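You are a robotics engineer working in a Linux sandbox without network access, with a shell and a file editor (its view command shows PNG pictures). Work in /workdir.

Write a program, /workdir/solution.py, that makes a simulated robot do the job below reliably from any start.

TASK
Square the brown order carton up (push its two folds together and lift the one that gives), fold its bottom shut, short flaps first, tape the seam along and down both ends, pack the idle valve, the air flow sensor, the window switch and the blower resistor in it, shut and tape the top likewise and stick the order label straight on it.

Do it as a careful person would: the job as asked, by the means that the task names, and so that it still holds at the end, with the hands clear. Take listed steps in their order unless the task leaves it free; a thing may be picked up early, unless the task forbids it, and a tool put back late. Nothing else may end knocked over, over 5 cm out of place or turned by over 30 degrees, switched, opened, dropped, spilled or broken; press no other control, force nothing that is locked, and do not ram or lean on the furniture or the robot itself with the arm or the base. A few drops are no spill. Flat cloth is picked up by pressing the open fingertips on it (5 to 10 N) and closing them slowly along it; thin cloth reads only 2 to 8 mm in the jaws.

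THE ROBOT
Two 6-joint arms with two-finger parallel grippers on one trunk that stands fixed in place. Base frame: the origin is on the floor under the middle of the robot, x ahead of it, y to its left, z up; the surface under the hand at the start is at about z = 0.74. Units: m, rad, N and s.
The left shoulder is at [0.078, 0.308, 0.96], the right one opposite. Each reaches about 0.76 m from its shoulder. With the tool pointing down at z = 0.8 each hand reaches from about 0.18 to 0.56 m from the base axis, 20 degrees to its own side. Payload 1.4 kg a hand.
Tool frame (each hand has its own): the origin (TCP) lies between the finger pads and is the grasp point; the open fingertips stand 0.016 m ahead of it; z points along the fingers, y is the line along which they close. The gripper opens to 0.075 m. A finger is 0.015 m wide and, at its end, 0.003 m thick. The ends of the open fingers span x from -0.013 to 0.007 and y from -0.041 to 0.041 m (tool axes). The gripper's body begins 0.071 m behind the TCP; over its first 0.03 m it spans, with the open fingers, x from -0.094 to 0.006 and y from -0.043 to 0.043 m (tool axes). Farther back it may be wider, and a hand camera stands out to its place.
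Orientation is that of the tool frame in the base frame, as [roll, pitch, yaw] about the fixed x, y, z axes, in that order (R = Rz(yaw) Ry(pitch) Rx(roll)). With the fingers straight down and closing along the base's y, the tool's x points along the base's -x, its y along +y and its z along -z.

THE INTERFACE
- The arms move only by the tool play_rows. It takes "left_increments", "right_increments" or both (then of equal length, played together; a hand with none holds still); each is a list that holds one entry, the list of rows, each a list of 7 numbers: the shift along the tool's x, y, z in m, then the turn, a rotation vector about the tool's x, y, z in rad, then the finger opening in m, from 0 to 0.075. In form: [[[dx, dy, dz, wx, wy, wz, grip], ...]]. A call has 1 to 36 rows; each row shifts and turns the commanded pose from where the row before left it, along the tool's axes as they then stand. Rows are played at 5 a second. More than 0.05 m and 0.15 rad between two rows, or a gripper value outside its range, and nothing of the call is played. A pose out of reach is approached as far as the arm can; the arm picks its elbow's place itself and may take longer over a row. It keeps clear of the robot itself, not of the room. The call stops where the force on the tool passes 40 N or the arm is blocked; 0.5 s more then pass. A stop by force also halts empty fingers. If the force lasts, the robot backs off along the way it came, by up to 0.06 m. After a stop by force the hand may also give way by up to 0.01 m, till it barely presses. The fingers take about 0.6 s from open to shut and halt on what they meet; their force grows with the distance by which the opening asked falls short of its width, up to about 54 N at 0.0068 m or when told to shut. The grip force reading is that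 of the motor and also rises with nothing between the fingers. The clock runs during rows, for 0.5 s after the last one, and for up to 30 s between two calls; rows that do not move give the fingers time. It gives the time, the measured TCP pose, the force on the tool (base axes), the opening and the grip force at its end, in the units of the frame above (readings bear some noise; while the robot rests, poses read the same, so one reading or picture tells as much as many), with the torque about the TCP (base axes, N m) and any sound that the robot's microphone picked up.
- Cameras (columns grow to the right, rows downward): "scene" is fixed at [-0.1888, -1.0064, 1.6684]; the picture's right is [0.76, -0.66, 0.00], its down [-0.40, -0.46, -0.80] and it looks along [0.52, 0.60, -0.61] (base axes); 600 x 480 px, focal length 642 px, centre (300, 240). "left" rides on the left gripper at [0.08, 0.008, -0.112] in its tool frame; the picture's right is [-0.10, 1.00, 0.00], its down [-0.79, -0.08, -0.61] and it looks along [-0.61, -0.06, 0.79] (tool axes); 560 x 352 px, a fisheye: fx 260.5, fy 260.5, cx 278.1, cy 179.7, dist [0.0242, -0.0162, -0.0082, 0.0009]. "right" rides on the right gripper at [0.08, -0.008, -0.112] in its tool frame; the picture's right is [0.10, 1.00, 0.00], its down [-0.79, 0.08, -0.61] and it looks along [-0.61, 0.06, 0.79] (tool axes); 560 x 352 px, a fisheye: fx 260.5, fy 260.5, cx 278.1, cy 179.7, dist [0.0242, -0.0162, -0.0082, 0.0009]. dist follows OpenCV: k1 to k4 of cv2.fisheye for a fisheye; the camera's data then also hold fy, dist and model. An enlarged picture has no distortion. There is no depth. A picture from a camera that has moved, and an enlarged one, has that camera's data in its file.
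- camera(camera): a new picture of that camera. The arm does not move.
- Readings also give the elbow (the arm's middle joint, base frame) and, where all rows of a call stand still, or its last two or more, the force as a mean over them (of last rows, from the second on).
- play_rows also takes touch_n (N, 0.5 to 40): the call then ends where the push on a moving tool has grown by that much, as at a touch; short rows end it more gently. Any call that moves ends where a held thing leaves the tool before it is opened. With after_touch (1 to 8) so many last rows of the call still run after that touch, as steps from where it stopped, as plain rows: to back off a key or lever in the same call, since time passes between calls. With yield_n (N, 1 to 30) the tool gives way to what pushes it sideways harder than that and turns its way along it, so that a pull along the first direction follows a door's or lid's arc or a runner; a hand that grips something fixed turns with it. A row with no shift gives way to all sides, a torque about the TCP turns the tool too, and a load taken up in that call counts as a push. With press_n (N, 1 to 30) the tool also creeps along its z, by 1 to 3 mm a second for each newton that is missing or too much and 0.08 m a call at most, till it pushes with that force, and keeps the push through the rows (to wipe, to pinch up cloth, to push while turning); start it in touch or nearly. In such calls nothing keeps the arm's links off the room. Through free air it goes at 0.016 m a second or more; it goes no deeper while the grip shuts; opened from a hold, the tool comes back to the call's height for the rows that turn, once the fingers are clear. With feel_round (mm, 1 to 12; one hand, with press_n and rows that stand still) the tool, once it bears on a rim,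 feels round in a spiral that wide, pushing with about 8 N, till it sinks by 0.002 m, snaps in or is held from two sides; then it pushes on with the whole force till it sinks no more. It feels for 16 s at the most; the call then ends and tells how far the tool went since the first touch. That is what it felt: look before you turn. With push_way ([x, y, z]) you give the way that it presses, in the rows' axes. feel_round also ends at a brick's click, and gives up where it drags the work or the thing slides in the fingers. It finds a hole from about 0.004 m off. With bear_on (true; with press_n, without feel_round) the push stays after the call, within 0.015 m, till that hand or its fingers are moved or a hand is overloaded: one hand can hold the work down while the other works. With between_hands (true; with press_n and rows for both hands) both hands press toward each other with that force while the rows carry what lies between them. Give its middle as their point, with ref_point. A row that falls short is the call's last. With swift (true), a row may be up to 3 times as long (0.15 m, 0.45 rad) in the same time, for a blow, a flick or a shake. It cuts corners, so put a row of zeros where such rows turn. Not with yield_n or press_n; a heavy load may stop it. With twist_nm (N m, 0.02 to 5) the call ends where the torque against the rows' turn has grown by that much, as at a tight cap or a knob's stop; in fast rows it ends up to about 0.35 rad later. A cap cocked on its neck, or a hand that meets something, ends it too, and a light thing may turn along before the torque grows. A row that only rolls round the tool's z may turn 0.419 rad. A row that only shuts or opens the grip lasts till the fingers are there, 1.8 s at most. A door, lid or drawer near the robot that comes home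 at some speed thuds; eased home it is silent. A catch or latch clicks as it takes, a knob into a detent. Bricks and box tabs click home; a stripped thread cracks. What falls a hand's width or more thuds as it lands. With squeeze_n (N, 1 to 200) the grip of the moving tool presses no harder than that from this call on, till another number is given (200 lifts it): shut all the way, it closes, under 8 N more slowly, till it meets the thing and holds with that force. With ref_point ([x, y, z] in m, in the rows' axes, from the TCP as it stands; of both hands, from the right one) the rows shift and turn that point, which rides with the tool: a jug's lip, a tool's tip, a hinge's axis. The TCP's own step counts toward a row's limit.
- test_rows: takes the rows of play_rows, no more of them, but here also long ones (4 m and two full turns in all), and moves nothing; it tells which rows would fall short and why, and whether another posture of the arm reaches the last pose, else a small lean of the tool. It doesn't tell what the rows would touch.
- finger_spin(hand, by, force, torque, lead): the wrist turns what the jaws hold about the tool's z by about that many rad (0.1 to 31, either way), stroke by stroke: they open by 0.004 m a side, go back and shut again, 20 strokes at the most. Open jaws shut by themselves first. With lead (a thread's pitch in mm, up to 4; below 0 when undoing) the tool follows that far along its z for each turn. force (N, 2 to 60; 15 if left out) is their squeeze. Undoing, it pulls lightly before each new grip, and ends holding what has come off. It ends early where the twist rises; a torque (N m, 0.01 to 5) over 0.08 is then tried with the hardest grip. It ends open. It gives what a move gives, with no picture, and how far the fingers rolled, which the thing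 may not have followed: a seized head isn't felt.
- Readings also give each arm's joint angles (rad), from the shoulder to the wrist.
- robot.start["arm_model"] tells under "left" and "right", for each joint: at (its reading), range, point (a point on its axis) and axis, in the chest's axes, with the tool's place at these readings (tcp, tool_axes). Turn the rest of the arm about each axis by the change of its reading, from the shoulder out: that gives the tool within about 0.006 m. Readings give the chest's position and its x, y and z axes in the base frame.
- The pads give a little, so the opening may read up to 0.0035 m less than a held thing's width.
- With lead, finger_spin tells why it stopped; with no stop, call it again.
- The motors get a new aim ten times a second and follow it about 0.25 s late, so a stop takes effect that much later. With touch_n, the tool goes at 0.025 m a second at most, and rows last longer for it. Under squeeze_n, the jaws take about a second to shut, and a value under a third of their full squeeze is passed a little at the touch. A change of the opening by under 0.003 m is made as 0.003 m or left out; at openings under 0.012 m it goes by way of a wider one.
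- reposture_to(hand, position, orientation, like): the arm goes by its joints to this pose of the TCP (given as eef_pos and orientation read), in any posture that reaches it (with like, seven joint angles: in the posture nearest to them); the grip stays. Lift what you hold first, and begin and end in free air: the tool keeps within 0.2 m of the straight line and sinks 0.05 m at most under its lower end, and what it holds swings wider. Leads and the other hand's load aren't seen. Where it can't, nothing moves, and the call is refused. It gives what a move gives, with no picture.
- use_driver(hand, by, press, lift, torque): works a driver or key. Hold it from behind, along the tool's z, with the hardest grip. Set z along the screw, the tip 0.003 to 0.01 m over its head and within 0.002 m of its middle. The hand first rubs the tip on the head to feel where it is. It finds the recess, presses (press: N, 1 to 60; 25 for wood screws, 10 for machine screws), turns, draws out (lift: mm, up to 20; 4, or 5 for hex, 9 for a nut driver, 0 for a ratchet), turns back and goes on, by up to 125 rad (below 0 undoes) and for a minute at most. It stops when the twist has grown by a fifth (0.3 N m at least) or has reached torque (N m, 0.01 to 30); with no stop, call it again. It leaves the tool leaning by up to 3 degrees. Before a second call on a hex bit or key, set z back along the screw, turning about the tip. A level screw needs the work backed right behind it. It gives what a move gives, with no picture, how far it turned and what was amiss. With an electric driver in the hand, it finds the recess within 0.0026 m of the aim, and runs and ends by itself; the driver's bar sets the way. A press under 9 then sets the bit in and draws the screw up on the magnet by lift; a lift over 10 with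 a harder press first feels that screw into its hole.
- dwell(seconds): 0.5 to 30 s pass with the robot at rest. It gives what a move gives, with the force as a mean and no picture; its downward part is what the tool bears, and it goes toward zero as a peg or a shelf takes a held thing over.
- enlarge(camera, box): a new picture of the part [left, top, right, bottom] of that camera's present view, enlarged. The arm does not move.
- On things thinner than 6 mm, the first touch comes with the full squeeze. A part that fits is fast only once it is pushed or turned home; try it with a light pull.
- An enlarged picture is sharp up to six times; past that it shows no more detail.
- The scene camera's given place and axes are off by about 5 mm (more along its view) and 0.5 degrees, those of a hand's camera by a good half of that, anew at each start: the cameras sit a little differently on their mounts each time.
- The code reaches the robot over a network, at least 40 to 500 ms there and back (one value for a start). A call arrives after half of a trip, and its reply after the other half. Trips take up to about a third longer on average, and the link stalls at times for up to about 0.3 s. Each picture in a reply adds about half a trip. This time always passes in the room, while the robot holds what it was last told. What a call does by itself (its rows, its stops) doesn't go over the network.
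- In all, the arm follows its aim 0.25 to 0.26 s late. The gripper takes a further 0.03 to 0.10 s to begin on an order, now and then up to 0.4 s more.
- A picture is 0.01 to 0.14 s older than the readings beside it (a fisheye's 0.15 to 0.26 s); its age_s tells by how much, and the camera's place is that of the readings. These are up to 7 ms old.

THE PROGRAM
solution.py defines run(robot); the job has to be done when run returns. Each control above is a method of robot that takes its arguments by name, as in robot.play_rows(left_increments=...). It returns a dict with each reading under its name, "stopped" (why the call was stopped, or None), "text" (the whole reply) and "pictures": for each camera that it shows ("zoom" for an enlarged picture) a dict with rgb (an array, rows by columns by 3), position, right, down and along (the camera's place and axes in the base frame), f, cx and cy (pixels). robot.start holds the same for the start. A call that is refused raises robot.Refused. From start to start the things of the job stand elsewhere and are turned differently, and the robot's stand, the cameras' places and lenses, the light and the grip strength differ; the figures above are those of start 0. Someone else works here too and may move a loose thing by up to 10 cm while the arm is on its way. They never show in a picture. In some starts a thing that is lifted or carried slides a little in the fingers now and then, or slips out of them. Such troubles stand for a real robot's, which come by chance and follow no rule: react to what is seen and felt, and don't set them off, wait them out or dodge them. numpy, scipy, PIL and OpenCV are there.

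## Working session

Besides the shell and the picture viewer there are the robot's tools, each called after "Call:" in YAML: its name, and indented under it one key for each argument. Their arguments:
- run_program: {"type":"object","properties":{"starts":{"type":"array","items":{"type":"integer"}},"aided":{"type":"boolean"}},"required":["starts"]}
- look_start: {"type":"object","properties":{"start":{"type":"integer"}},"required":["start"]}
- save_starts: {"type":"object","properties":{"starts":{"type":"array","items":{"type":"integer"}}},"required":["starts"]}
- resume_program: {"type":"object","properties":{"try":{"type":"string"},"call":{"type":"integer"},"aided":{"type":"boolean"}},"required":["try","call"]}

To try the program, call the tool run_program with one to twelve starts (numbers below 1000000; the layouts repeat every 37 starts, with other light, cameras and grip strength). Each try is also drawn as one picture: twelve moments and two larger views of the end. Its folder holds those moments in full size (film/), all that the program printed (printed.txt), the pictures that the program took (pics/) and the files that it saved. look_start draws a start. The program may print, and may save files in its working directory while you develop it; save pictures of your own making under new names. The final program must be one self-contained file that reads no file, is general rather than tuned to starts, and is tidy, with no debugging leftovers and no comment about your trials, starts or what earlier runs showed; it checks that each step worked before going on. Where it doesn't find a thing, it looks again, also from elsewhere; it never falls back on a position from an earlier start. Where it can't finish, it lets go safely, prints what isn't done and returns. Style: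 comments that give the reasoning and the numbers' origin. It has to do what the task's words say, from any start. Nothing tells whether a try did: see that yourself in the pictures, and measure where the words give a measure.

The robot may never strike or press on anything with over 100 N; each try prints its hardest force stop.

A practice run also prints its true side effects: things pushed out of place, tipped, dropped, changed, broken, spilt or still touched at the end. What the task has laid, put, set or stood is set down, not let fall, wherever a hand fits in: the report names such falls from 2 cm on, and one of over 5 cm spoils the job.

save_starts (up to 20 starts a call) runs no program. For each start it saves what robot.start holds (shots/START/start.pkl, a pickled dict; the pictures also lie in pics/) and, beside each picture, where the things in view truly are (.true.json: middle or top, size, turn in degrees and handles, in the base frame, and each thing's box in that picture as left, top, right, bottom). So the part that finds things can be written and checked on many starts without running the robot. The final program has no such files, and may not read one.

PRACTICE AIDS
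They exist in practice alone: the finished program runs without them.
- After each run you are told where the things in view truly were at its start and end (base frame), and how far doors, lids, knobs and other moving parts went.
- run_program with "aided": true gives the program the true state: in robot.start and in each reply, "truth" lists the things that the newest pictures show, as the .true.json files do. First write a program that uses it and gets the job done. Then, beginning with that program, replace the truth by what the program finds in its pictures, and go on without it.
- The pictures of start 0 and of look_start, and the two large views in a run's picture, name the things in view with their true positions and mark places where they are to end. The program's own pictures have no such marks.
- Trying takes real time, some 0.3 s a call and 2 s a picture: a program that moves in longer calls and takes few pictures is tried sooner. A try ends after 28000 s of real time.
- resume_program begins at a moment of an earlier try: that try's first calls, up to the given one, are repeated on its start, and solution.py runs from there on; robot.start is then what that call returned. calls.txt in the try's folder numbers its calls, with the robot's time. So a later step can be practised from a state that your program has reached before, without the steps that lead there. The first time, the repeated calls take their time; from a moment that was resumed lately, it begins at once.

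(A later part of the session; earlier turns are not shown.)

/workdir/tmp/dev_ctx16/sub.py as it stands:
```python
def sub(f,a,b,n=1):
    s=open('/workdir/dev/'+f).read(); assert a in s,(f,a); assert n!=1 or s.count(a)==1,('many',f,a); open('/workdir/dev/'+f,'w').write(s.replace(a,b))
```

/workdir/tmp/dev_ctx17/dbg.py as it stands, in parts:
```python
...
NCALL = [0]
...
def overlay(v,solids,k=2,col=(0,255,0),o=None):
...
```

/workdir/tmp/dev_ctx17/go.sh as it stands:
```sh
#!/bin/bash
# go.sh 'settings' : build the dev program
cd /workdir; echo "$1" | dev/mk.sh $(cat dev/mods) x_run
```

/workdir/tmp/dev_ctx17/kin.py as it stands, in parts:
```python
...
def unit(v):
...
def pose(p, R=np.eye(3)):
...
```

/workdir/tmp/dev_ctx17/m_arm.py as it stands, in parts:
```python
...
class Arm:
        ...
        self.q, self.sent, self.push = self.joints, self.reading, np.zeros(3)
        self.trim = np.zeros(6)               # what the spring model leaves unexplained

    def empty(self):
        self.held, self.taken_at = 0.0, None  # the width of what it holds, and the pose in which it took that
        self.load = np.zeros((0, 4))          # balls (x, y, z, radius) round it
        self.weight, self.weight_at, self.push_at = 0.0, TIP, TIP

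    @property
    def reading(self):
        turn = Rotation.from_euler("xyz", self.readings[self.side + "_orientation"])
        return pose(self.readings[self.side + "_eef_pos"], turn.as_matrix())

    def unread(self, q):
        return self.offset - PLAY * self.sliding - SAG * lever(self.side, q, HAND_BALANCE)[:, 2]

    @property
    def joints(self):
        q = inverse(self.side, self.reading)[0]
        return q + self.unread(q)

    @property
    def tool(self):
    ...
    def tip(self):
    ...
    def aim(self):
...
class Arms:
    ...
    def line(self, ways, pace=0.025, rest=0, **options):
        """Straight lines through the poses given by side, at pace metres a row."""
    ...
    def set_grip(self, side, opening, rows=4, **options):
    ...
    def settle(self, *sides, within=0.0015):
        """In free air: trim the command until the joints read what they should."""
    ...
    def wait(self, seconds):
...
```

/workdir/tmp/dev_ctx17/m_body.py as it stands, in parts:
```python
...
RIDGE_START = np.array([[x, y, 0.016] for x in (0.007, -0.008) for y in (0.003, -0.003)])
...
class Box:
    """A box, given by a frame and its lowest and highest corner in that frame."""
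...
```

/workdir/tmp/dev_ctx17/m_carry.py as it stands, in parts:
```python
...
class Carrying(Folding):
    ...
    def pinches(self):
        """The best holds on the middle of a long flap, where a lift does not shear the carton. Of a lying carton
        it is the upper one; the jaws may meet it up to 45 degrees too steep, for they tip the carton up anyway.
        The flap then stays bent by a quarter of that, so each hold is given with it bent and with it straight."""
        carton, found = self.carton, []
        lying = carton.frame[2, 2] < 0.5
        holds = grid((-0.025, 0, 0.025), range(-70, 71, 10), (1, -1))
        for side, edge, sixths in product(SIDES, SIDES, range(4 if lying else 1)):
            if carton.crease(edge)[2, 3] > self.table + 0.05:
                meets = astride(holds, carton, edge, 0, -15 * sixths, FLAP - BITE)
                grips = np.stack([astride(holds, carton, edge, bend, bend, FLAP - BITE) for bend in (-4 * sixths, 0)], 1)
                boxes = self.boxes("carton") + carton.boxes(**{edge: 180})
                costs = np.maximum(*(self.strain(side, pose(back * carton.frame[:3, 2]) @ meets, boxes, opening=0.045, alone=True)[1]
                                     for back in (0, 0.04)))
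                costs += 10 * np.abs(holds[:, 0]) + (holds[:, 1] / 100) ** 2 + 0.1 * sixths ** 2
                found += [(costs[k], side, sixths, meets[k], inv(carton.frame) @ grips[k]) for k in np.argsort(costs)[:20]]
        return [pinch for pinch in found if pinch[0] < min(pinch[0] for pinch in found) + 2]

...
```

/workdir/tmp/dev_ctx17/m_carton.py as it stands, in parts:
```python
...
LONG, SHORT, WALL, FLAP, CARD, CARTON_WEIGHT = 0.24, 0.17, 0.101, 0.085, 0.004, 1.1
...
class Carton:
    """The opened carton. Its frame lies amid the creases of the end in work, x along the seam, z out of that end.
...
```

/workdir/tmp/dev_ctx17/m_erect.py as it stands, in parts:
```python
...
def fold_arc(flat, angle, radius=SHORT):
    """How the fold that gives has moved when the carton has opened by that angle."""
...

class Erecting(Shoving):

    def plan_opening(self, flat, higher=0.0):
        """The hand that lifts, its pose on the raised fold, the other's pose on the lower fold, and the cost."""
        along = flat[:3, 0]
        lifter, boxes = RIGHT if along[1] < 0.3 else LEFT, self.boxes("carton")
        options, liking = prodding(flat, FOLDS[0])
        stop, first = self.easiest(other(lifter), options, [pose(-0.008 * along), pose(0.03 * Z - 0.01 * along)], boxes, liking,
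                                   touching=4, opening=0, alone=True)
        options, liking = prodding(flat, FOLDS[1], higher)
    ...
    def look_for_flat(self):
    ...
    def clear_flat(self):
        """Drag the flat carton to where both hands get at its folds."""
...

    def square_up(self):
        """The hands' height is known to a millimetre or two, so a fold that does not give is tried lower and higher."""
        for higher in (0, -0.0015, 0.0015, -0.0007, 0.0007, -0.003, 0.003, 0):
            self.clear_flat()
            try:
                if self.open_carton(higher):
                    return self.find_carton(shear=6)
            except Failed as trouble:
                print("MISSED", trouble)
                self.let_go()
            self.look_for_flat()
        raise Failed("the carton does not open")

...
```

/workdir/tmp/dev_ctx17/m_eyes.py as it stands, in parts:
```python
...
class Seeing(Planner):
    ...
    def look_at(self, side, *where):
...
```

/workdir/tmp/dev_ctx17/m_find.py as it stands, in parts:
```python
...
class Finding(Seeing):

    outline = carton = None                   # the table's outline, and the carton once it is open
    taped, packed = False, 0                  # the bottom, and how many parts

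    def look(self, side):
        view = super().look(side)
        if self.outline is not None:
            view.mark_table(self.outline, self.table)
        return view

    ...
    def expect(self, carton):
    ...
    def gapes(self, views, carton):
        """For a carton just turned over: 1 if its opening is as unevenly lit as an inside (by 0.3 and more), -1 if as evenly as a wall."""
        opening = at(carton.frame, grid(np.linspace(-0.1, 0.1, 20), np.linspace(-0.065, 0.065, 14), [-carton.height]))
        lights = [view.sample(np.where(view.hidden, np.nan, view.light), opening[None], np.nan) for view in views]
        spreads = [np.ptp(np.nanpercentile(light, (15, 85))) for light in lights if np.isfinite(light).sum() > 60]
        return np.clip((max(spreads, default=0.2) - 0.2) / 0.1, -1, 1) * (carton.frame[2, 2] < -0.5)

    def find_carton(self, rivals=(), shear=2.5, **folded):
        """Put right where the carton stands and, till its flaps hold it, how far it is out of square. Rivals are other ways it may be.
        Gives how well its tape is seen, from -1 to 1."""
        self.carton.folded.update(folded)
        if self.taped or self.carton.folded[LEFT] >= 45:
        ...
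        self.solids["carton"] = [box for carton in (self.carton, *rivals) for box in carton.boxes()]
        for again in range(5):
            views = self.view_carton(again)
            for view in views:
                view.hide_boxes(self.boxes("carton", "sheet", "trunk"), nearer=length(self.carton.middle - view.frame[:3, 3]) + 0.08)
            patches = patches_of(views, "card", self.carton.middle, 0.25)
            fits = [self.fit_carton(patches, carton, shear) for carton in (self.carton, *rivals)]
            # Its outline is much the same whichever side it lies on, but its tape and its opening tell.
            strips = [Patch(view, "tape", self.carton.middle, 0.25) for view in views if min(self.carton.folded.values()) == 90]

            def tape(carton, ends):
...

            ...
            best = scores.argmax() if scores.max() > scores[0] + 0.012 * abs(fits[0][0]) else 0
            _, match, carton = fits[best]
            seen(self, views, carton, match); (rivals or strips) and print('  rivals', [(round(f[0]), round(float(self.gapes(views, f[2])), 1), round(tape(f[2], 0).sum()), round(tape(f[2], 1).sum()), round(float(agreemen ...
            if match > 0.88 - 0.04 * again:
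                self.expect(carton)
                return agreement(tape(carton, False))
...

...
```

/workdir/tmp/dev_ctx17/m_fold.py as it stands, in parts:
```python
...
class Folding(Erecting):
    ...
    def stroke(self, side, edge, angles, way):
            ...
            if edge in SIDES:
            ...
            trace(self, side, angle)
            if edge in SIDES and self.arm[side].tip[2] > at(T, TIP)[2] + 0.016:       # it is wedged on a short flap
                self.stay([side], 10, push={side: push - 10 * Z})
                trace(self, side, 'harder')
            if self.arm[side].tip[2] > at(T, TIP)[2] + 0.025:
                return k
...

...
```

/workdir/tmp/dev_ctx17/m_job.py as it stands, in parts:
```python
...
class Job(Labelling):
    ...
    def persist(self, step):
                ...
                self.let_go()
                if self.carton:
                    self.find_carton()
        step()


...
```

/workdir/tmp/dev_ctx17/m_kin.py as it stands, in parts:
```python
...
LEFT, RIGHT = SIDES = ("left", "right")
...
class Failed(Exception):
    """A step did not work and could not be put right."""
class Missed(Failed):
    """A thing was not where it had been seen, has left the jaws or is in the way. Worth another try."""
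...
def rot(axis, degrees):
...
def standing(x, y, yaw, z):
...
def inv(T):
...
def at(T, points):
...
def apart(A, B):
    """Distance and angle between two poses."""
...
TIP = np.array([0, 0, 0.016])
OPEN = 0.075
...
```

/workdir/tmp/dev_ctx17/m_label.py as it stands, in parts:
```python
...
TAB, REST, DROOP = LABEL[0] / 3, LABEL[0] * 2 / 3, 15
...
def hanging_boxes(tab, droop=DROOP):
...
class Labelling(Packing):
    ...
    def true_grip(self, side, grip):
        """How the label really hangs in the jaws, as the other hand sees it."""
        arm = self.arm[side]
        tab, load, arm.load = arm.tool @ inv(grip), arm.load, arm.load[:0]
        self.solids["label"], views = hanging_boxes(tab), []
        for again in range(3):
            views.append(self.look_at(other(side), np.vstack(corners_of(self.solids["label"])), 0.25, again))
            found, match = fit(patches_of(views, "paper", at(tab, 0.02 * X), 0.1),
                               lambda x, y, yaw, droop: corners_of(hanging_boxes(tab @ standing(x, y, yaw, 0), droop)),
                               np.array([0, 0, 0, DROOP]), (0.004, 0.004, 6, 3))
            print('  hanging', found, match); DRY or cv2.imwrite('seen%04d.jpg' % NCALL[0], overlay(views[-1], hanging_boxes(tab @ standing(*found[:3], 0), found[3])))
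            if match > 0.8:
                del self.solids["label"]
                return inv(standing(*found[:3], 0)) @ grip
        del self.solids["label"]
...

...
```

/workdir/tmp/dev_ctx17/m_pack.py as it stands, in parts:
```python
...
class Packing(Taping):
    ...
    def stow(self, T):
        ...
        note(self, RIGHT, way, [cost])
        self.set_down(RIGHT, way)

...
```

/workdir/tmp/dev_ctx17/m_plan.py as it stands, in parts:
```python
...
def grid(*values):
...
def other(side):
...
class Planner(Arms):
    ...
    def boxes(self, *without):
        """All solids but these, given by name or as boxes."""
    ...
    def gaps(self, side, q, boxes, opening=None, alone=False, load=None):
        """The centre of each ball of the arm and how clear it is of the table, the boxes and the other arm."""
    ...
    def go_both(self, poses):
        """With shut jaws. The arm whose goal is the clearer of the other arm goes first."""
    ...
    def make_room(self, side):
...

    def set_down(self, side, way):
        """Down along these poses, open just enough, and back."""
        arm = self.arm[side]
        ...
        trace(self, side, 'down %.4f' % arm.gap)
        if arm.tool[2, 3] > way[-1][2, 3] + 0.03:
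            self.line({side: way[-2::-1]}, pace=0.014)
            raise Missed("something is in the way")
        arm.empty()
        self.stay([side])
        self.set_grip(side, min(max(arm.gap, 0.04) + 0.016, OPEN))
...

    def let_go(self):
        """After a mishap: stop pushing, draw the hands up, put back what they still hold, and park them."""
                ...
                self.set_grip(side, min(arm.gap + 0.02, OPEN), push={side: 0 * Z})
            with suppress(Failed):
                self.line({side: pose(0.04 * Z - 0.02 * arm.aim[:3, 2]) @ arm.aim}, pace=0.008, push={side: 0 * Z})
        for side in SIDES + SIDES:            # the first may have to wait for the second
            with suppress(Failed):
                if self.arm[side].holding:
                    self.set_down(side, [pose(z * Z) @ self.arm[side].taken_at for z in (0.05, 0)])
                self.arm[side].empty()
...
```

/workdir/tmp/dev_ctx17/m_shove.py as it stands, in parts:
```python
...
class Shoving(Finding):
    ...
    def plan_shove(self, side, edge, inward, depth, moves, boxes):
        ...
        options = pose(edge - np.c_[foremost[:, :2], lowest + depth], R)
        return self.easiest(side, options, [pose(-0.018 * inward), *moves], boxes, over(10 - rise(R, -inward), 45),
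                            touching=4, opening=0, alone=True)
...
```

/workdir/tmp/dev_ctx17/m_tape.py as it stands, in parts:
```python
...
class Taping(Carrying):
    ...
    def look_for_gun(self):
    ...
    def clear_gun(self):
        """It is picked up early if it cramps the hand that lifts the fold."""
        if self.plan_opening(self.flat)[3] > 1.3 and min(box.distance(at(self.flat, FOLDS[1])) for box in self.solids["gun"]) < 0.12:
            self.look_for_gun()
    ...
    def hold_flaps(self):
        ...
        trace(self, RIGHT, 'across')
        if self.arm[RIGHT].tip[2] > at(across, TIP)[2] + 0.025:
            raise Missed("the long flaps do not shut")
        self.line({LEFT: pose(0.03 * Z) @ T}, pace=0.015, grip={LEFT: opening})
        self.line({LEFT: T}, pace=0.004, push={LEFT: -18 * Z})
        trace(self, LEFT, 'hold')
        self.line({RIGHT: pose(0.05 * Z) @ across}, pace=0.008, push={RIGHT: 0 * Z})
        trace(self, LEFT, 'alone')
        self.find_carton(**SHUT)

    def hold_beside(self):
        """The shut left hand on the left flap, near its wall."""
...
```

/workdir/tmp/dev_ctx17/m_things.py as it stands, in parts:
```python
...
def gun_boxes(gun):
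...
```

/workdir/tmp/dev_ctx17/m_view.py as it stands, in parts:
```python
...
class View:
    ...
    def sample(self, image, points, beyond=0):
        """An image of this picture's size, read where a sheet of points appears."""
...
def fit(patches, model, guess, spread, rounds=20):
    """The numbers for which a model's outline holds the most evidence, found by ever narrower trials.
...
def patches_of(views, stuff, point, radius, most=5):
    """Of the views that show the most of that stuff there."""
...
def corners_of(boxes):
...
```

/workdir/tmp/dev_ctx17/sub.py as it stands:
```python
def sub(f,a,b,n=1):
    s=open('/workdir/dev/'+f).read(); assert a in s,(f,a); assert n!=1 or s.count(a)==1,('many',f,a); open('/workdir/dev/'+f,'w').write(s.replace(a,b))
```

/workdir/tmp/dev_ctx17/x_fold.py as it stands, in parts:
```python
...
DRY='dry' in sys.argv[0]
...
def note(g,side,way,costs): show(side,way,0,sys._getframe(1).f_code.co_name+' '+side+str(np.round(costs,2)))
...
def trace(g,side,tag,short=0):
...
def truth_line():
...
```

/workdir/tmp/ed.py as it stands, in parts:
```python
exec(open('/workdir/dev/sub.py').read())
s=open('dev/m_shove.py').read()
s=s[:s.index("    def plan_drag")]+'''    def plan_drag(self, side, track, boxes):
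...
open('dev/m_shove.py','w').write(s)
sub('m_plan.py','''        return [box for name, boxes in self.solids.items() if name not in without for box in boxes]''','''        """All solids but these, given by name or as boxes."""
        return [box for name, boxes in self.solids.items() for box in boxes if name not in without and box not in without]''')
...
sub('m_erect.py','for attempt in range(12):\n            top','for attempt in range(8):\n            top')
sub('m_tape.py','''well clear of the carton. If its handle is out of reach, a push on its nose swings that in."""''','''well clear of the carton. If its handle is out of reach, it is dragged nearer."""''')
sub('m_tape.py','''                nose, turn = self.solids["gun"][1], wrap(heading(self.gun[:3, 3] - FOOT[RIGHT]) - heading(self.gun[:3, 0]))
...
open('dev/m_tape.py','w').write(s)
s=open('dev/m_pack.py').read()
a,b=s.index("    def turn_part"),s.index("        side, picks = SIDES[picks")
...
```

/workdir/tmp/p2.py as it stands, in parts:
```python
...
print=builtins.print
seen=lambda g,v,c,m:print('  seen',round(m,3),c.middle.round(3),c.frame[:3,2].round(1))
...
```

View /workdir/tmp/v.png

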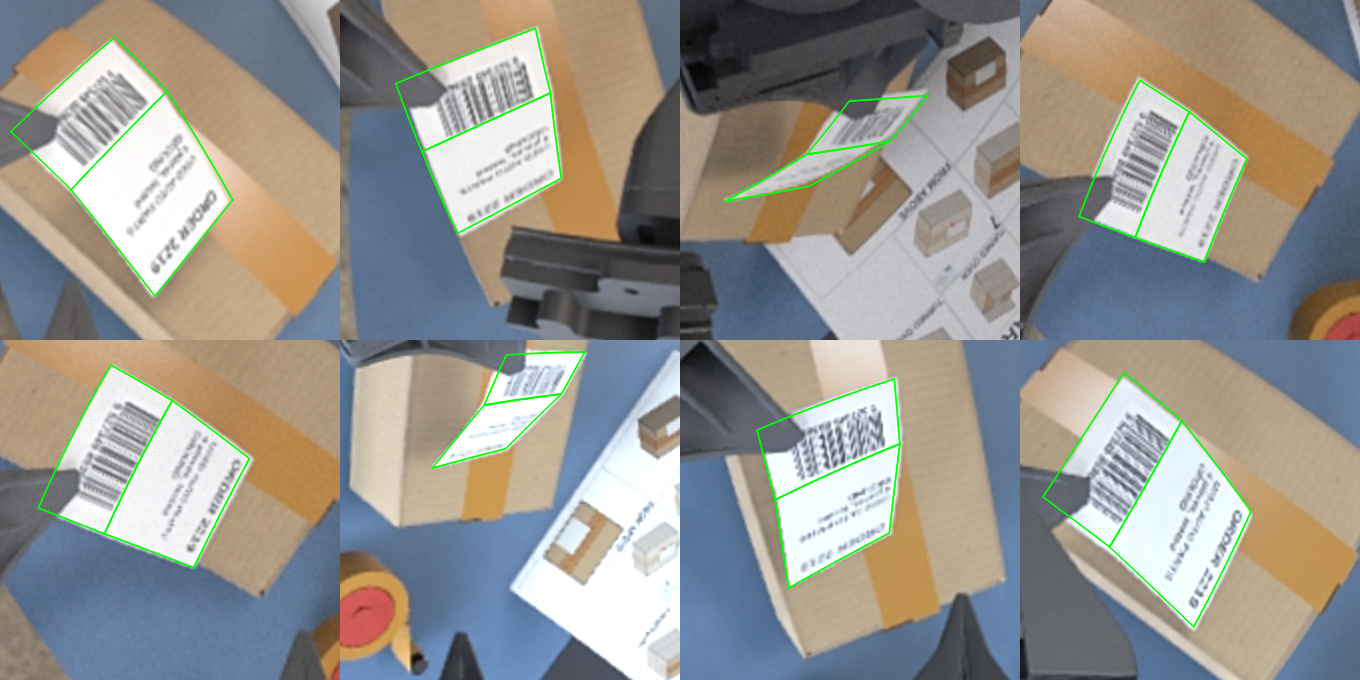

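```bash
cd /workdir; sed -n 60,85p dev/m_pack.py; cat > tmp/ed17.py <<'E'
exec(open('/workdir/dev/sub.py').read())
# label
sub('m_label.py','''        """How the label really hangs in the jaws, as the other hand sees it."""
        arm = self.arm[side]''','''        """How the label really hangs in the jaws, as the other hand sees it. Held beside its middle, it twists by some 10 degrees."""
        def slip(x, y, yaw, twist):
            return standing(x, y, yaw, 0) @ pose(R=rot(X, twist))

        arm = self.arm[side]''')
sub('m_label.py','''        for again in range(3):
            views.append(self.look_at(other(side), np.vstack(corners_of(self.solids["label"])), 0.25, again))
            found, match = fit(patches_of(views, "paper", at(tab, 0.02 * X), 0.1),
                               lambda x, y, yaw, droop: corners_of(hanging_boxes(tab @ standing(x, y, yaw, 0), droop)),
                               np.array([0, 0, 0, DROOP]), (0.004, 0.004, 6, 3))
            print('  hanging', found, match); DRY or cv2.imwrite('seen%04d.jpg' % NCALL[0], overlay(views[-1], hanging_boxes(tab @ standing(*found[:3], 0), found[3])))
            if match > 0.8:
                del self.solids["label"]
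                return inv(standing(*found[:3], 0)) @ grip''','''        for again in range(5):
            views.append(self.look_at(other(side), np.vstack(corners_of(self.solids["label"])), 0.25, again))
            found, match = fit(patches_of(views, "paper", at(tab, 0.02 * X), 0.1),
                               lambda droop, *move: corners_of(hanging_boxes(tab @ slip(*move), droop)),
                               np.array([DROOP, 0, 0, 0, 0]), (3, 0.005, 0.005, 5, 6), 30)
            print('  hanging', found, match); DRY or cv2.imwrite('seen%04d.jpg' % NCALL[0], overlay(views[-1], hanging_boxes(tab @ slip(*found[1:]), found[0])))
            if again and match > 0.95 - 0.12 * again:
                del self.solids["label"]
                return inv(slip(*found[1:])) @ grip''')
# set_down / let_go
sub('m_plan.py','''    def set_down(self, side, way):
        """Down along these poses, open just enough, and back."""''','''    def set_down(self, side, way, short=np.inf):
        """Down along these poses, open just enough unless the hand stays that far short, and back."""''')
sub('m_plan.py','way[-1][2, 3] + 0.03:','way[-1][2, 3] + short:')
sub('m_pack.py','self.set_down(RIGHT, way)','self.set_down(RIGHT, way, 0.03)')
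sub('m_plan.py','''            with suppress(Failed):
                self.line({side: pose(0.04 * Z - 0.02 * arm.aim[:3, 2]) @ arm.aim}, pace=0.008, push={side: 0 * Z})
''','''            with suppress(Failed):
                for _ in range(4):            # till no finger can be hooked under a flap
                    self.line({side: pose(0.03 * Z - 0.02 * arm.aim[:3, 2]) @ arm.aim}, pace=0.008, push={side: 0 * Z})
                    if self.gaps(side, arm.q, self.solids.get("carton", []), alone=True)[1].min() > 0.03:
                        break
''')
sub('m_plan.py','''                arm.empty()
                self.set_grip(side, min(arm.gap + 0.02, OPEN), push={side: 0 * Z})''','''                self.set_grip(side, min(arm.gap + 0.02, OPEN) if arm.gap > 0.001 else 0, push={side: 0 * Z})
                arm.empty()''')
# hold_flaps
sub('m_tape.py','''        if self.arm[RIGHT].tip[2] > at(across, TIP)[2] + 0.025:
            raise Missed("the long flaps do not shut")
''','')
sub('m_tape.py','''        self.line({RIGHT: pose(0.05 * Z) @ across}, pace=0.008, push={RIGHT: 0 * Z})
        trace(self, LEFT, 'alone')
''','''        self.line({RIGHT: pose(0.05 * Z) @ across}, pace=0.008, push={RIGHT: 0 * Z})
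        trace(self, LEFT, 'alone')
        if self.arm[LEFT].tip[2] > at(T, TIP)[2] + 0.018:
            raise Missed("the long flaps do not shut")
''')
sub('m_tape.py','for box in self.solids["gun"]) < 0.12:','for box in gun_boxes(self.gun)) < 0.12:')
sub('m_job.py','''                if self.carton:
''','''                if self.gun is not None and "gun" not in self.solids:
                    self.look_for_gun()
                if self.carton:
''')
sub('m_find.py','''    outline = carton = None                   # the table's outline, and the carton once it is open''','''    outline = gun = carton = None             # the table's outline, the gun's frame, and the carton once it is open''')
# gapes
sub('m_find.py','''        """For a carton just turned over: 1 if its opening is as unevenly lit as an inside (by 0.3 and more), -1 if as evenly as a wall."""
        opening = at(carton.frame, grid(np.linspace(-0.1, 0.1, 20), np.linspace(-0.065, 0.065, 14), [-carton.height]))
        lights = [view.sample(np.where(view.hidden, np.nan, view.light), opening[None], np.nan) for view in views]
''','''        """For a carton just turned over: 1 if its opening is as unevenly lit as an inside (by 0.3 and more), -1 if as evenly as a wall."""
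        opening = at(carton.frame, grid(np.linspace(-0.1, 0.1, 20), np.linspace(-0.065, 0.065, 14), [-carton.height]))
        lights = [view.sample(np.where(view.hidden, np.nan, view.light), opening[None], np.nan)
                  for view in views if unit(view.frame[:3, 3] - opening.mean(0))[2] > 0.4]
''')
E
python3 tmp/ed17.py; for s in 116 122; do sed -n '/== 6/,$p' runs/103_start$s/log.txt | grep -A9 "SAVED shoved" | cut -c1-250; done; cat tmp/p2.py
```

```text
        self.line({side: pose(0.05 * Z) @ found @ grip}, pace=0.012)
        print('gap', arm.gap)

    def stow(self, T):
        """Straight up from the pose in the carton. Higher up the hand has to lean away from its shoulder."""
        down = pose(ROWS[self.packed // 2][1] * self.carton.frame[:3, 0]) @ T
        tip = at(down, TIP)
        outward = unit((tip - FOOT[RIGHT]) * (1, 1, 0))
        options = np.array([held_at(tip + share * (self.carton.middle - tip) * (1, 1, 0), rot(cross(outward, Z), lean) @ T[:3, :3])
                            for share in (0, 0.2, 0.4, 0.6) for lean in range(0, 41, 4)])
        steps = [pose(z * Z) @ options for z in (0.205, 0.16, 0.12, 0.08, 0.04)] + [down[None], T[None]]
        way, cost = self.choose(RIGHT, steps, [self.shaft()] * len(steps), opening=0.055, alone=True)
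        note(self, RIGHT, way, [cost])
        self.set_down(RIGHT, way)

    def pick_costs(self):
        """By side, part and grip."""
        return np.array([[self.part_costs(side, part[None], PART_GRIPS, k)[0] for k, part in enumerate(self.parts)] for side in SIDES])

    def free_part(self, k):
        """Make a part easier to take: move the carton out of the arm's way, drag the part nearer, or push it round.
        For far out the hand has to lean, and then the jaws only get round a part that points towards it."""
        part, box, shape = self.parts[k], self.solids["parts"][k], hull(self.carton.height)

        def reaching(place):
            return min(self.plan_drag(side, at(part, [PART_TOP]), self.boxes("carton", box) + [shape.placed(place)])[1] for side in SIDES)
SAVED shoved after call 310 t=733
quarter_turn right[0.15] [(-19, 60, -75)]
   l up err [ 1. -4.  6.] [-10.  14.  -2.]
   r up err [-2.  5.  0.] [-4. -2. -3.]
   t=756.8 bbf=90 fbf=90 lbf=90 lw=89  box [ 0.467 -0.299  0.892] yaw -79.3 z [-0.98 -0.19  0.04]
  seen [328] t=767 match 0.982 [ 0.431 -0.302  0.793] yaw -77.5 shear 0.0 moved [-36.  -5.] | true lw=89 [-36.  -3. -54.] 1.3
  rivals [(35097, -0.0, 0, 473, 0.0), (34713, 0.0, -4683, -2231, -0.98), (34817, 1.0, 0, -203, 0.0)]
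SAVED s7 after call 328 t=767
== 7 packing the parts [328] t=767
  work cost 12.8
SAVED shoved after call 321 t=715
quarter_turn right[0.05] [(-22, 60, -77)]
   l up err [ 3. -5. 10.] [-9. 13. -1.]
   r up err [-5.  4.  1.] [-3. -4. -2.]
   t=739.3 bbf=90 fbf=90 lbf=90 rbf=90 lw=90  box [ 0.464 -0.215  0.895] yaw -70.1 z [-0.94 -0.34  0.07]
  seen [338] t=749 match 0.961 [ 0.407 -0.232  0.79 ] yaw -70.5 shear 0.0 moved [-37.  -9.] | true lw=90 [-61. -17. -50.] -1.2
  rivals [(36771, -0.0, 0, 208, 0.0), (36160, 0.0, -5203, -2427, -0.99), (36297, 1.0, 0, 0, 0.0)]
SAVED s7 after call 338 t=749
== 7 packing the parts [338] t=749
  work cost 6.3
exec(open('tmp/rv.py').read())
import builtins
print=builtins.print
seen=lambda g,v,c,m:print('  seen',round(m,3),c.middle.round(3),c.frame[:3,2].round(1))
for d in sorted(glob.glob('runs/094_start*')):
    L=open(d+'/log.txt').read().split('\n'); calls=[l.split() for l in open(d+'/calls.txt') if l[0].isdigit()]
    for i,l in enumerate(L):
        m=re.match(r'SAVED (shoved\S*)',l)
        if not m: continue
        s=[x for x in L[i:] if x.startswith('  seen')]
        if not s: continue
        n=int(re.search(r'\[(\d+)\]',s[0])[1]); g=state(d[5:],m[1]); cnt=1+(calls[n-2][-1]=='camera')
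        views=views_before(d,n,cnt,g); g.view_carton=lambda again:views
        before=g.carton; g.expect(Carton(g.onto_side(before.frame)[1],before.height,0,before.folded))
        print(d[-3:],n,s[0][20:60],s[0][-28:])
        try: g.find_carton([before]+[c for c in g.carton.resting(g.table)[1:] if c.frame[2,2]<-.5])
        except Failed as e: print(e)
```

```bash
cd /workdir; cat > tmp/ed17b.py <<'E'
exec(open('/workdir/dev/sub.py').read())
sub('m_find.py','''            if match > 0.88 - 0.04 * again:
''','''            # A few hundred pixels of brown floor are no carton, and one that seems to have its opening up has to show it.
            sure = area > 2500 and abs(carton.shear) < 30 and (again > 1 or carton.frame[2, 2] > -0.5 or self.gapes(views, carton) > 0)
            if sure and match > 0.88 - 0.04 * again:
''')
sub('m_find.py','''            _, match, carton = fits[best]''','''            area, match, carton = fits[best]''')
sub('m_find.py','''seen(self, views, carton, match); (rivals''','''seen(self, views, carton, match); area < 6000 and print('  area', area); (rivals''')
E
python3 tmp/ed17b.py; dev/go.sh ''; sed -i "s/glob.glob('runs\/094_start\*')/glob.glob('runs\/094_start*')+glob.glob('runs\/103_start*')/" tmp/p2.py; python3 tmp/p2.py | cut -c1-200; grep -h "rivals" runs/{094,103}_*/log.txt | sed 's/.*rivals \[(\([-0-9]*\),.*/\1/' | sort -n | head -30 | tr '\n' ' '; sed -n 92,119p dev/m_eyes.py
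```

```text
100 297 atch 0.982 [ 0.469 -0.11   0.827] yaw -6  lw=89 [ -3.   3. -12.] -1.2
  seen 0.984 [ 0.47  -0.11   0.827] [0.9 0.4 0. ]
  rivals [(43533, 0.0, 0, 479, 0.0), (42187, 0.0, -7016, -2063, -1.0), (42276, -1.0, 0, -203, 0.0)]
101 339 atch 0.975 [ 0.55  -0.145  0.822] yaw -7 e lw=90 [  5. -14.  -5.] 0.2
  seen 0.976 [ 0.55  -0.147  0.822] [1.  0.3 0. ]
  rivals [(48748, -0.0, 0, 86, 0.0), (48328, 0.0, -6394, -2389, -0.99), (48481, -1.0, 0, -302, 0.0)]
102 320 atch 0.991 [ 0.453 -0.191  0.879] yaw -9  lw=89 [-12.   8.  -4.] -3.0
  seen 0.992 [ 0.452 -0.193  0.879] [0. 0. 1.]
  rivals [(34250, -0.0, 0, -632, 0.0), (35137, 0.0, 6609, 1155, 1.0), (35170, 0.0, 0, -371, 0.0)]
102 347 atch 0.953 [ 0.455 -0.246  0.796] yaw -9 e lw=89 [-51.   4. -43.] 1.4
  seen 0.996 [ 0.499 -0.249  0.832] [ 1.  -0.1  0. ]
  rivals [(41446, -0.0, 0, 651, 0.0), (40369, -0.0, -5904, -2222, -0.99), (40505, -1.0, 0, -359, 0.0)]
103 335 atch 0.977 [ 0.596 -0.229  0.814] yaw -8  lw=90 [ -4. -29. -11.] -3.3
  seen 0.976 [ 0.595 -0.232  0.814] [1.  0.1 0. ]
  rivals [(32049, 0.0, 0, 541, 0.0), (31928, 0.0, -4527, -2109, -0.99), (32376, -1.0, 0, 0, 0.0)]
104 303 atch 0.991 [ 0.523 -0.193  0.82 ] yaw -7  lw=89 [  5.   0. -14.] -0.4
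  seen 0.991 [ 0.522 -0.195  0.82 ] [1.  0.2 0. ]
  rivals [(47404, -0.0, 0, 431, 0.0), (46894, 0.0, -7596, -2106, -0.98), (46937, -0.1, 0, -216, 0.0)]
107 307 atch 0.984 [ 0.479 -0.26   0.831] yaw -7 true lw=90 [ 7. 13. -5.] 0.8
  seen 0.986 [ 0.479 -0.261  0.831] [1.  0.3 0. ]
  rivals [(49133, -0.0, 0, 149, 0.0), (47603, 0.0, -7965, -2202, -1.0), (47750, -1.0, 0, -269, 0.0)]
108 320 atch 0.992 [ 0.571 -0.147  0.829] yaw -6 e lw=89 [ -2.  12. -23.] 0.3
  seen 0.993 [ 0.57  -0.149  0.829] [0.9 0.4 0. ]
  rivals [(27024, -0.0, 0, -160, 0.0), (26111, 0.0, -5123, -606, -0.99), (26374, -1.0, 0, 0, 0.0)]
109 298 atch 0.987 [ 0.513 -0.287  0.817] yaw -6 true lw=90 [-8.  4. -5.] 0.7
  seen 0.986 [ 0.512 -0.288  0.817] [0.9 0.4 0. ]
  rivals [(49122, -0.0, 0, 84, 0.0), (48296, 0.0, -8839, -1486, -1.0), (48474, -1.0, 0, 0, 0.0)]
110 302 atch 0.973 [ 0.482 -0.273  0.831] yaw -6 true lw=88 [-2.  0. -3.] 0.5
  seen 0.972 [ 0.481 -0.274  0.831] [0.9 0.4 0. ]
  rivals [(49162, -0.0, 0, 206, 0.0), (48320, -0.0, -8469, -1956, -1.0), (48349, -1.0, 0, 0, 0.0)]
111 316 atch 0.994 [ 0.499 -0.191  0.865] yaw -9 true lw=90 [ 4. 16. -5.] 1.5
  seen 0.995 [ 0.497 -0.192  0.865] [0. 0. 1.]
  rivals [(36769, -0.0, 0, -657, 0.0), (37812, -0.0, 6954, 1245, 1.0), (37920, 0.4, 0, -397, 0.0)]
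111 342 atch 0.996 [ 0.519 -0.189  0.865] yaw -9 true lw=90 [ 4. 17. -5.] 1.2
  seen 0.997 [ 0.518 -0.191  0.865] [0. 0. 1.]
  rivals [(29216, -0.0, 0, -509, 0.0), (30134, -0.0, 5303, 144, 0.99), (30201, -0.0, 0, -395, 0.0)]
111 369 atch 0.996 [ 0.539 -0.192  0.865] yaw -1 rue lw=90 [ 8. 25. -5.] -0.8
  seen 0.997 [ 0.537 -0.194  0.865] [0. 0. 1.]
  rivals [(31034, -0.0, 0, -561, 0.0), (31930, -0.0, 6120, 32, 1.0), (32064, -0.3, 0, -407, 0.0)]
111 387 atch 0.989 [ 0.646 -0.227  0.818] yaw -1 rue lw=90 [ 5. 21. -4.] -0.6
  seen 0.991 [ 0.644 -0.229  0.818] [ 0.7 -0.7  0. ]
  rivals [(35656, 0.0, 0, 255, 0.0), (35188, 0.0, -5255, -1546, -0.99), (35118, -1.0, 0, -350, 0.0)]
112 313 atch 0.984 [ 0.527 -0.251  0.82 ] yaw -7 e lw=88 [ -1.   8. -10.] 0.8
  seen 0.982 [ 0.528 -0.25   0.82 ] [1.  0.2 0. ]
  rivals [(20640, -0.0, 0, 23, 0.0), (19576, 0.0, -3949, -427, -0.99), (19761, -1.0, 0, -153, 0.0)]
116 328 atch 0.982 [ 0.431 -0.302  0.793] yaw -7 e lw=89 [-36.  -3. -54.] 1.3
  seen 0.992 [ 0.473 -0.295  0.829] [1.  0.2 0. ]
  rivals [(35156, -0.0, 0, 468, 0.0), (34747, 0.0, -4717, -2292, -0.98), (34825, -1.0, 0, -214, 0.0)]
119 304 atch 0.985 [ 0.526 -0.15   0.817] yaw -7 e lw=90 [  7.  10. -27.] 2.6
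  seen 0.988 [ 0.527 -0.149  0.817] [1.  0.2 0. ]
  rivals [(28815, 0.0, 0, 309, 0.0), (27721, -0.0, 0, -3917, 0.0), (28069, 0.0, 0, -567, 0.0)]
120 294 atch 0.998 [ 0.455 -0.171  0.814] yaw -5 e lw=90 [ -3.   4. -11.] 1.0
  seen 0.998 [ 0.456 -0.171  0.814] [0.8 0.5 0. ]
  rivals [(22945, -0.0, 990, 0, 0.81), (23230, 0.0, -3369, 0, -0.96), (23164, -1.0, 0, 0, 0.0)]
121 314 atch 0.996 [ 0.509 -0.209  0.818] yaw -7  lw=89 [-13. -10.  -5.] -1.4
  seen 0.996 [ 0.509 -0.21   0.818] [1.  0.3 0. ]
  rivals [(29094, 0.0, 0, 555, 0.0), (28438, 0.0, -4273, -1558, -0.99), (28692, -0.7, 0, 0, 0.0)]
122 338 atch 0.961 [ 0.407 -0.232  0.79 ] yaw -7  lw=90 [-61. -17. -50.] -1.2
  seen 0.987 [ 0.447 -0.219  0.826] [0.9 0.3 0. ]
  rivals [(36900, -0.0, 0, 164, 0.0), (36158, 0.0, -5333, -2406, -0.99), (36309, -1.0, 0, 0, 0.0)]
123 321 atch 0.980 [ 0.567 -0.12   0.823] yaw -6 true lw=88 [-4. 14. -3.] 1.3
  seen 0.978 [ 0.567 -0.121  0.823] [0.9 0.4 0. ]
  rivals [(31353, 0.0, 0, 435, 0.0), (29730, 0.0, -4061, -1476, -0.95), (30128, -0.8, 0, 0, 0.0)]
0 791 1965 2300 3172 3818 3947 4186 4484 4575 4986 5154 5186 5246 5276 5312 5437 5438 5477 5581 5751 6014 6472 6493 6498 6669 7190 7255 7308 7561 
    def share_seen(self, side, tools, points, past=()):
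        """How many of these points the hand's camera shows, past the fingers and some boxes, for each tool pose."""
        mount, view, clear = self.eye[side]
        cameras = tools @ mount
        ways = points - cameras[:, None, :3, 3]
        shown = view.sample(clear, at(view.frame, ways @ cameras[:, :3, :3]))
        for box in past:
            shown *= box.entry(cameras[:, None, :3, 3], ways) > 1
        return shown.mean(1)

    def face(self, side, points, distance, again=0, past=()):
        """Move the hand no more than it takes to see the points from above. Each time again it goes elsewhere."""
        arm, middle = self.arm[side], points.mean(0)
        random = np.random.default_rng(again)
        q = np.clip(arm.q + random.normal(0, 0.7, (6000, 6)) * random.uniform(size=(6000, 1)), LOW + 0.1, HIGH - 0.1)
        tools = forward(side, q)
        way = middle - (tools @ self.eye[side][0])[:, :3, 3]
        travel = np.abs((q - arm.q) * SWEEP).max(1)
        costs = (2 * np.abs(travel - 0.2 * (again > 0)) - 3 * self.share_seen(side, tools, points, past) + 1.5 * unit(way)[:, 2]
                 + 2 * np.log(length(way) / distance) ** 2 + 10 * (q[:, 2] < 0.6))
        good = np.argsort(costs)[:500]
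        cramped = self.gaps(side, q[good], self.boxes())[1].min(1) < 0.035
        self.go(side, tools[good[cramped.argmin()]], 0)

    def look_at(self, side, *where):
        self.face(side, *where)
        return self.look(side)
```

```bash
cd /workdir; grep -n "def flat_boxes" -A8 dev/m_things.py; cat dev/stubs.py | head -60; cat > tmp/ed17c.py <<'E'
exec(open('/workdir/dev/sub.py').read())
s=open('dev/m_erect.py').read()
i=s.index('    def square_up(self):')
s=s[:i]+'''    def look_for_sprung(self):
        """A carton that has got away from the fingertips stays part open. Gives by how many degrees."""
        def model(x, y, yaw, angle):
            return opened(self.flat @ standing(x, y, yaw, 0), angle).boxes()

        found, views = np.array([-0.02, 0, 0, 35]), []
        self.solids["carton"] = model(*found) + model(0, 0, 0, 90)
        for again in range(3):
            views += [self.look_at(side, np.vstack(corners_of(self.solids["carton"])), 0.42, again) for side in SIDES]
            for spread in ((0.04, 0.02, 8, 25), (0.008, 0.008, 2, 5)):
                found, match = fit(patches_of(views, "card", at(self.flat, 0.05 * (X + Z)), 0.3), lambda *place: corners_of(model(*place)), found, spread)
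            print('  sprung', found, match, truth_line())
            if again and match > 0.9:
                self.flat, self.solids["carton"] = self.flat @ standing(*found[:3], 0), model(*found)
                return found[3]
        raise Failed("the carton does not lie as it should")

    def square_up(self):
        """The hands' height is known to a millimetre or two, so a fold that does not give is tried lower and higher."""
        for higher in (0, -0.0015, 0.0015, -0.0007, 0.0007, -0.003, 0.003, 0):
            if not self.gape:
                self.clear_flat()
            try:
                if self.gape < 80:
                    self.open_carton(higher)
                self.expect(opened(self.flat, 90))
                return self.find_carton(shear=6)
            except Failed as trouble:
                print("MISSED", trouble)
                self.let_go()
            self.carton = None
            if self.gape:
                self.gape = self.look_for_sprung()
            else:
                self.look_for_flat()
        raise Failed("the carton does not open")

    def open_carton(self, higher):
        """One fingertip stands behind the lower fold. The other pushes the raised fold towards it and lifts it."""
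        along = self.flat[:3, 0]
        flat = pose(-0.005 * along) @ self.flat            # where it will lie once it is pushed up to the first fingertip
        lifter, lift, stop, cost = self.plan_opening(flat, higher)
        stopper = other(lifter)
        note(self, lifter, [lift], [cost]); note(self, stopper, [stop], [cost])

        def push(angle, force):
            """Gives how much farther apart the fingertips stay than the folds would be."""
            inward = flat[:3, :3] @ rot(Y, -0.45 * angle) @ -X
            self.line({lifter: fold_arc(flat, angle) @ lift, stopper: stop}, pace=0.004 if angle < 20 else 0.01, rest=3 * (angle < 10),
                      push={lifter: force * inward, stopper: 0.65 * force * along - 0.2 * force * Z})
            trace(self, stopper, angle, 1); trace(self, lifter, angle)
            return (self.arm[lifter].lag - self.arm[stopper].lag) @ along

        def give_up(angle):
            """The fingertips ease off before they part, or they would flick the carton away."""
            back = fold_arc(flat, angle) @ lift
            self.line({lifter: pose(0.004 * Z) @ back, stopper: stop}, pace=0.008, push={lifter: -3 * along * (not angle), stopper: -Z})
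            self.line({lifter: [pose(0.012 * along + z * Z) @ back for z in (0.004, 0.04)], stopper: [stop, pose(0.04 * Z) @ stop]},
                      pace=0.008, push=dict.fromkeys(SIDES, 0 * Z))
            raise Missed("a fingertip has slipped off its fold")

        self.go_both({lifter: pose(0.014 * along + 0.03 * Z) @ lift, stopper: pose(0.03 * Z) @ stop})
        self.set_grip(lifter, 2 * (at(lift, RIDGE_START)[:, 2].min() - self.table) / abs(lift[2, 1]), 1)
        self.settle(*SIDES)
        # A touch tells if the table lies lower than a hand believes; the joints give unseen by 0.003 under it.
        self.line({stopper: stop, lifter: pose(0.014 * along) @ lift}, pace=0.006, rest=2, push=dict.fromkeys(SIDES, -3.5 * Z))
        trace(self, stopper, 'touch', 1); trace(self, lifter, 'touch')
        lift, stop = (pose(min(self.arm[side].lag[2] + 0.003, 0) * Z) @ T for side, T in ((lifter, lift), (stopper, stop)))
        self.line({stopper: stop, lifter: pose(0.014 * along) @ lift}, push=dict.fromkeys(SIDES, -Z))
        if self.gape:
            start = fold_arc(flat, self.gape - 2) @ lift
            self.line({lifter: pose(0.02 * along) @ start}, pace=0.012, push={lifter: 0 * Z})
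            self.settle(lifter, within=0.001)
            self.line({lifter: start}, pace=0.004)
            push(self.gape - 2, 4)
        else:
            self.line({lifter: lift}, pace=0.004)
            print('gap', self.arm[lifter].grip, self.arm[lifter].gap); trace(self, lifter, 'in', 1)
            # The fold gives from about 10 N on. The arms bend by some 6 mm; more, and a fingertip has slipped off.
            if push(0, 7) < -0.016:
                give_up(0)
            for angle, force in ((0, 11), (6, 13), (7, 20), (16, 15)):
                push(angle, force)
        # If the carton has risen flat instead, its folds are now 0.024 farther apart.
        if not -0.02 < push(max(40, self.gape), 7) < 0.003:
            give_up(self.gape)
        self.flat, self.gape = flat, max(self.gape, 20)
        for angle in (max(60, self.gape), 80):
            push(angle, 6)
        if not self.lean_over(lifter, lift, 136, 25):
            give_up(self.gape)

    def lean_over(self, side, groove, until, seconds):
        """The corners spring back by some 45 degrees, so the carton is held leaning that far past square.
        The fingertip bears down on it, or it would slide away instead. Tells whether the fingertip found that hold."""
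        def on_top(angle):
            return pose(0.003 * Z - 0.01 * along) @ fold_arc(self.flat, angle) @ groove

        along = self.flat[:3, 0]
        self.line({side: on_top(92)}, pace=0.004, push={side: -8 * Z - 2 * along})
        trace(self, side, 92)
        if self.arm[side].lag[2] < -0.0135:
            return False
        self.line({other(side): pose(0.03 * Z - 0.015 * along) @ self.arm[other(side)].aim}, pace=0.01, push={other(side): 0 * Z})
        self.solids["carton"] = [Box(self.flat, (-0.13, -0.14, 0), (0.15, 0.14, 0.18))]
        self.make_room(side)
        trace(self, side, 'alone')
        self.line({side: [on_top(angle) for angle in np.linspace(100, until, 5)]}, pace=0.01, push={side: -3 * Z})
        self.wait(seconds)
        trace(self, side, until)
        self.line({side: [on_top(angle) for angle in np.linspace(until, 105, 4)] + [pose(0.035 * Z) @ on_top(95)]}, pace=0.012, push={side: 0 * Z})
        return True
'''
s=s.replace('''class Erecting(Shoving):
''','''def opened(flat, angle):
    """The carton that lay flat in that frame, opened by that angle."""
    middle = rot(Y, -angle) @ (SHORT / 2 * X) + (0, -WALL / 2, CARD / 2)
    return Carton(flat @ pose(middle, rot(X, 90)), WALL + FLAP, angle - 90)


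class Erecting(Shoving):

    gape = 0                                  # degrees by which the carton stays open after an attempt
''')
open('dev/m_erect.py','w').write(s)
sub('m_arm.py','''    @property
    def gap(self):''','''    @property
    def lag(self):
        """From where the fingertips are meant to be to where they are."""
        return self.tip - at(self.aim, TIP)

    @property
    def gap(self):''')
sub('m_tape.py','self.arm[LEFT].tip[2] > at(T, TIP)[2] + 0.018','self.arm[LEFT].lag[2] > 0.018')
sub('m_fold.py','self.arm[side].tip[2] > at(T, TIP)[2] + 0.016:       #','self.arm[side].lag[2] > 0.016:       #')
sub('m_fold.py','self.arm[side].tip[2] > at(T, TIP)[2] + 0.025','self.arm[side].lag[2] > 0.025')
sub('m_carry.py','''        return [pinch for pinch in found if''','''        if not found:
            raise Failed("no flap of the carton can be taken")
        return [pinch for pinch in found if''')
sub('m_shove.py','[pose(-0.018 * inward), *moves], boxes','[pose(-0.018 * inward), pose(0.03 * Z - 0.018 * inward), *moves], boxes')
E
python3 tmp/ed17c.py; grep -n "tip\b.*at(" dev/m_*.py | cut -c1-160
```

```text
40:def flat_boxes(flat):
41-    """The flat carton's layers. Its frame lies on the table under the lower long wall, x towards the fold that gives."""
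42-    half, gap = WALL / 2 + FLAP, CARD / 2
43-    return [Box(flat, (gap - LONG / 2, -half, 0), (LONG / 2, half, CARD)),
44-            Box(flat @ pose(-LONG / 2 * X, rot(Y, -2)), (gap, CARD - half, 0.003), (SHORT + gap, half - CARD, 0.007)),
45-            Box(flat, (SHORT - LONG / 2 + gap, -half, 0.005), (SHORT + LONG / 2 - gap, half, 0.013))]
def _find_all(self):
    self.__dict__.update(self.robot.world); self.eye=W['eye']; self.on_table=within(self.outline,GROUND)>.004
    for h,q in zip(SIDES,TOUR[-1]): self.arm[h].q=q.copy(); self.arm[h].grip=0; self.arm[h].sent=forward(h,q)
    self.gun_home=self.gun; self.wait(.5); self.expect_parts([pose((*b.frame[:2,3],self.table),b.frame[:3,:3]) for b in self.solids['parts']])
Finding.find_all=_find_all
class NoView:
    def hide_boxes(self,*a,**k): pass
class Patch:
    def __init__(self,*a): pass
    def under(self,s): return np.ones(1000)
Finding.look=lambda self,side:NoView()
Finding.fit_part=lambda self,v,guess,t=0:(guess,1)
seen_parts=lambda *a:None
def _find_carton(self,rivals=(),shear=0,**k): self.carton.folded.update(k); self.expect(self.carton); self.view_carton(0); return 1
Finding.find_carton=_find_carton
def _fg(self,views): self.solids['gun']=gun_boxes(self.gun); return True
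Finding.find_gun=_fg
_shove=Shoving.shove
def _sh(self,frame,thing,gyr,goal,own):
    r=_shove(self,frame,thing,gyr,goal,own); LOG.append('SHOVE%d'%(100*gyr))
    return r
_drag=Shoving.drag
def _dr(self,tracks,press,boxes): LOG.append('DRAG%d:%d'%(len(tracks),press)); _drag(self,tracks,press,boxes)
Shoving.drag=_dr
Shoving.shove=_sh
Finding.find_flat=Finding.find_label=lambda self,views:None
patches_of=lambda *a,**k:[]
fit=lambda patches,model,guess,*a,**k:(np.asarray(guess,float),1)
def _grasp(self,side,widths,squeeze): self.set_grip(side,np.mean(widths),7); a=self.arm[side]; a.held,a.taken_at=a.gap,a.aim
Arms.grasp=_grasp
Taping.check_strip=lambda *a:None
_lay=Taping.lay_strip
Taping.lay_strip=lambda self:(_lay(self),True)[1]
_missed=Missed.__init__
def _m(self,*a): LOG.append('MISSED(%s in %s)'%(a[0][4:],'>'.join(f.name for f in traceback.extract_stack()[-6:-1] if f.name not in('persist','run','go','route','line')))); _missed(self,*a)
Missed.__init__=_m
def _lfp(self,count,near):
    if len(self.parts)<count: raise Failed('parts')
    return True
Finding.look_for_parts=_lfp
_route=Planner.route
def _rt(self,side,goal,opening):
    try: return _route(self,side,goal,opening)
    except Missed:
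        for q in (self.arm[side].q,goal):
            c,f=self.gaps(side,q,[],opening); t={n:round(1000*self.gaps(side,q,b,opening,alone=True)[1].min()) for n,b in self.solids.items()}
            LOG.append('NOWAY(%s q%s mate %.0f ball %d %s)'%(forward(side,q)[:3,3].round(2),np.degrees(q).round().astype(int),1000*f.min(),f.argmin(),{n:v for n,v in t.items() if v<30}))
        raise
Planner.route=_rt

if os.environ.get('TOP'):
    exec(open('/workdir/tmp/top.py').read().split('\n',1)[1].rsplit('if __name__',1)[0]); IMS=[]
    def _w(cls,name):
        f=getattr(cls,name)
        def h(self,*a,**k):
            try: return f(self,*a,**k)
            finally: IMS.append(topview(self,name+' '+LOG[-1][:30],k=190)); sheet(IMS[-20:],5)
        setattr(cls,name,h)
    for n in ('clear_flat','lay_ready','move_towards','stow','turn_upright','lay_gun_ready','stick_label','free_part'): _w(Job,n)

dev/m_arm.py:66:        return self.tip - at(self.aim, TIP)
dev/m_pack.py:66:        tip = at(down, TIP)
```

```bash
cd /workdir; cat > tmp/ed17d.py <<'E'
exec(open('/workdir/dev/sub.py').read())
sub('m_erect.py','''        if not self.lean_over(lifter, lift, 136, 25):
            give_up(self.gape)
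''','''        self.lean_over(lifter, lift, 136, 25)
''')
sub('m_erect.py',' Tells whether the fingertip found that hold.','')
sub('m_erect.py','''            return False
        self.line({other''','''            raise Missed("the carton has got away")
        self.line({other''')
sub('m_erect.py','''push={side: 0 * Z})
        return True
''','''push={side: 0 * Z})
''')
E
python3 tmp/ed17d.py; dev/go.sh 'LAST=3'; timeout 400 python3 dev/dry.py 3 | tail -3; dev/go.sh '
LAST=3
N=[0]
def lo(self,side,groove,*a):
    N[0]+=1
    if N[0]==1:
        self.line({side:pose(.03*Z)@self.arm[side].aim},pace=.006,push={side:0*Z}); raise Missed("forced")
    Erecting.lean_over(self,side,groove,*a)
Job.lean_over=lo'
```

```text
3: MISSED(left arm cannot reach in worker>one>let_go) => ok (sim 136 cpu 1)
```

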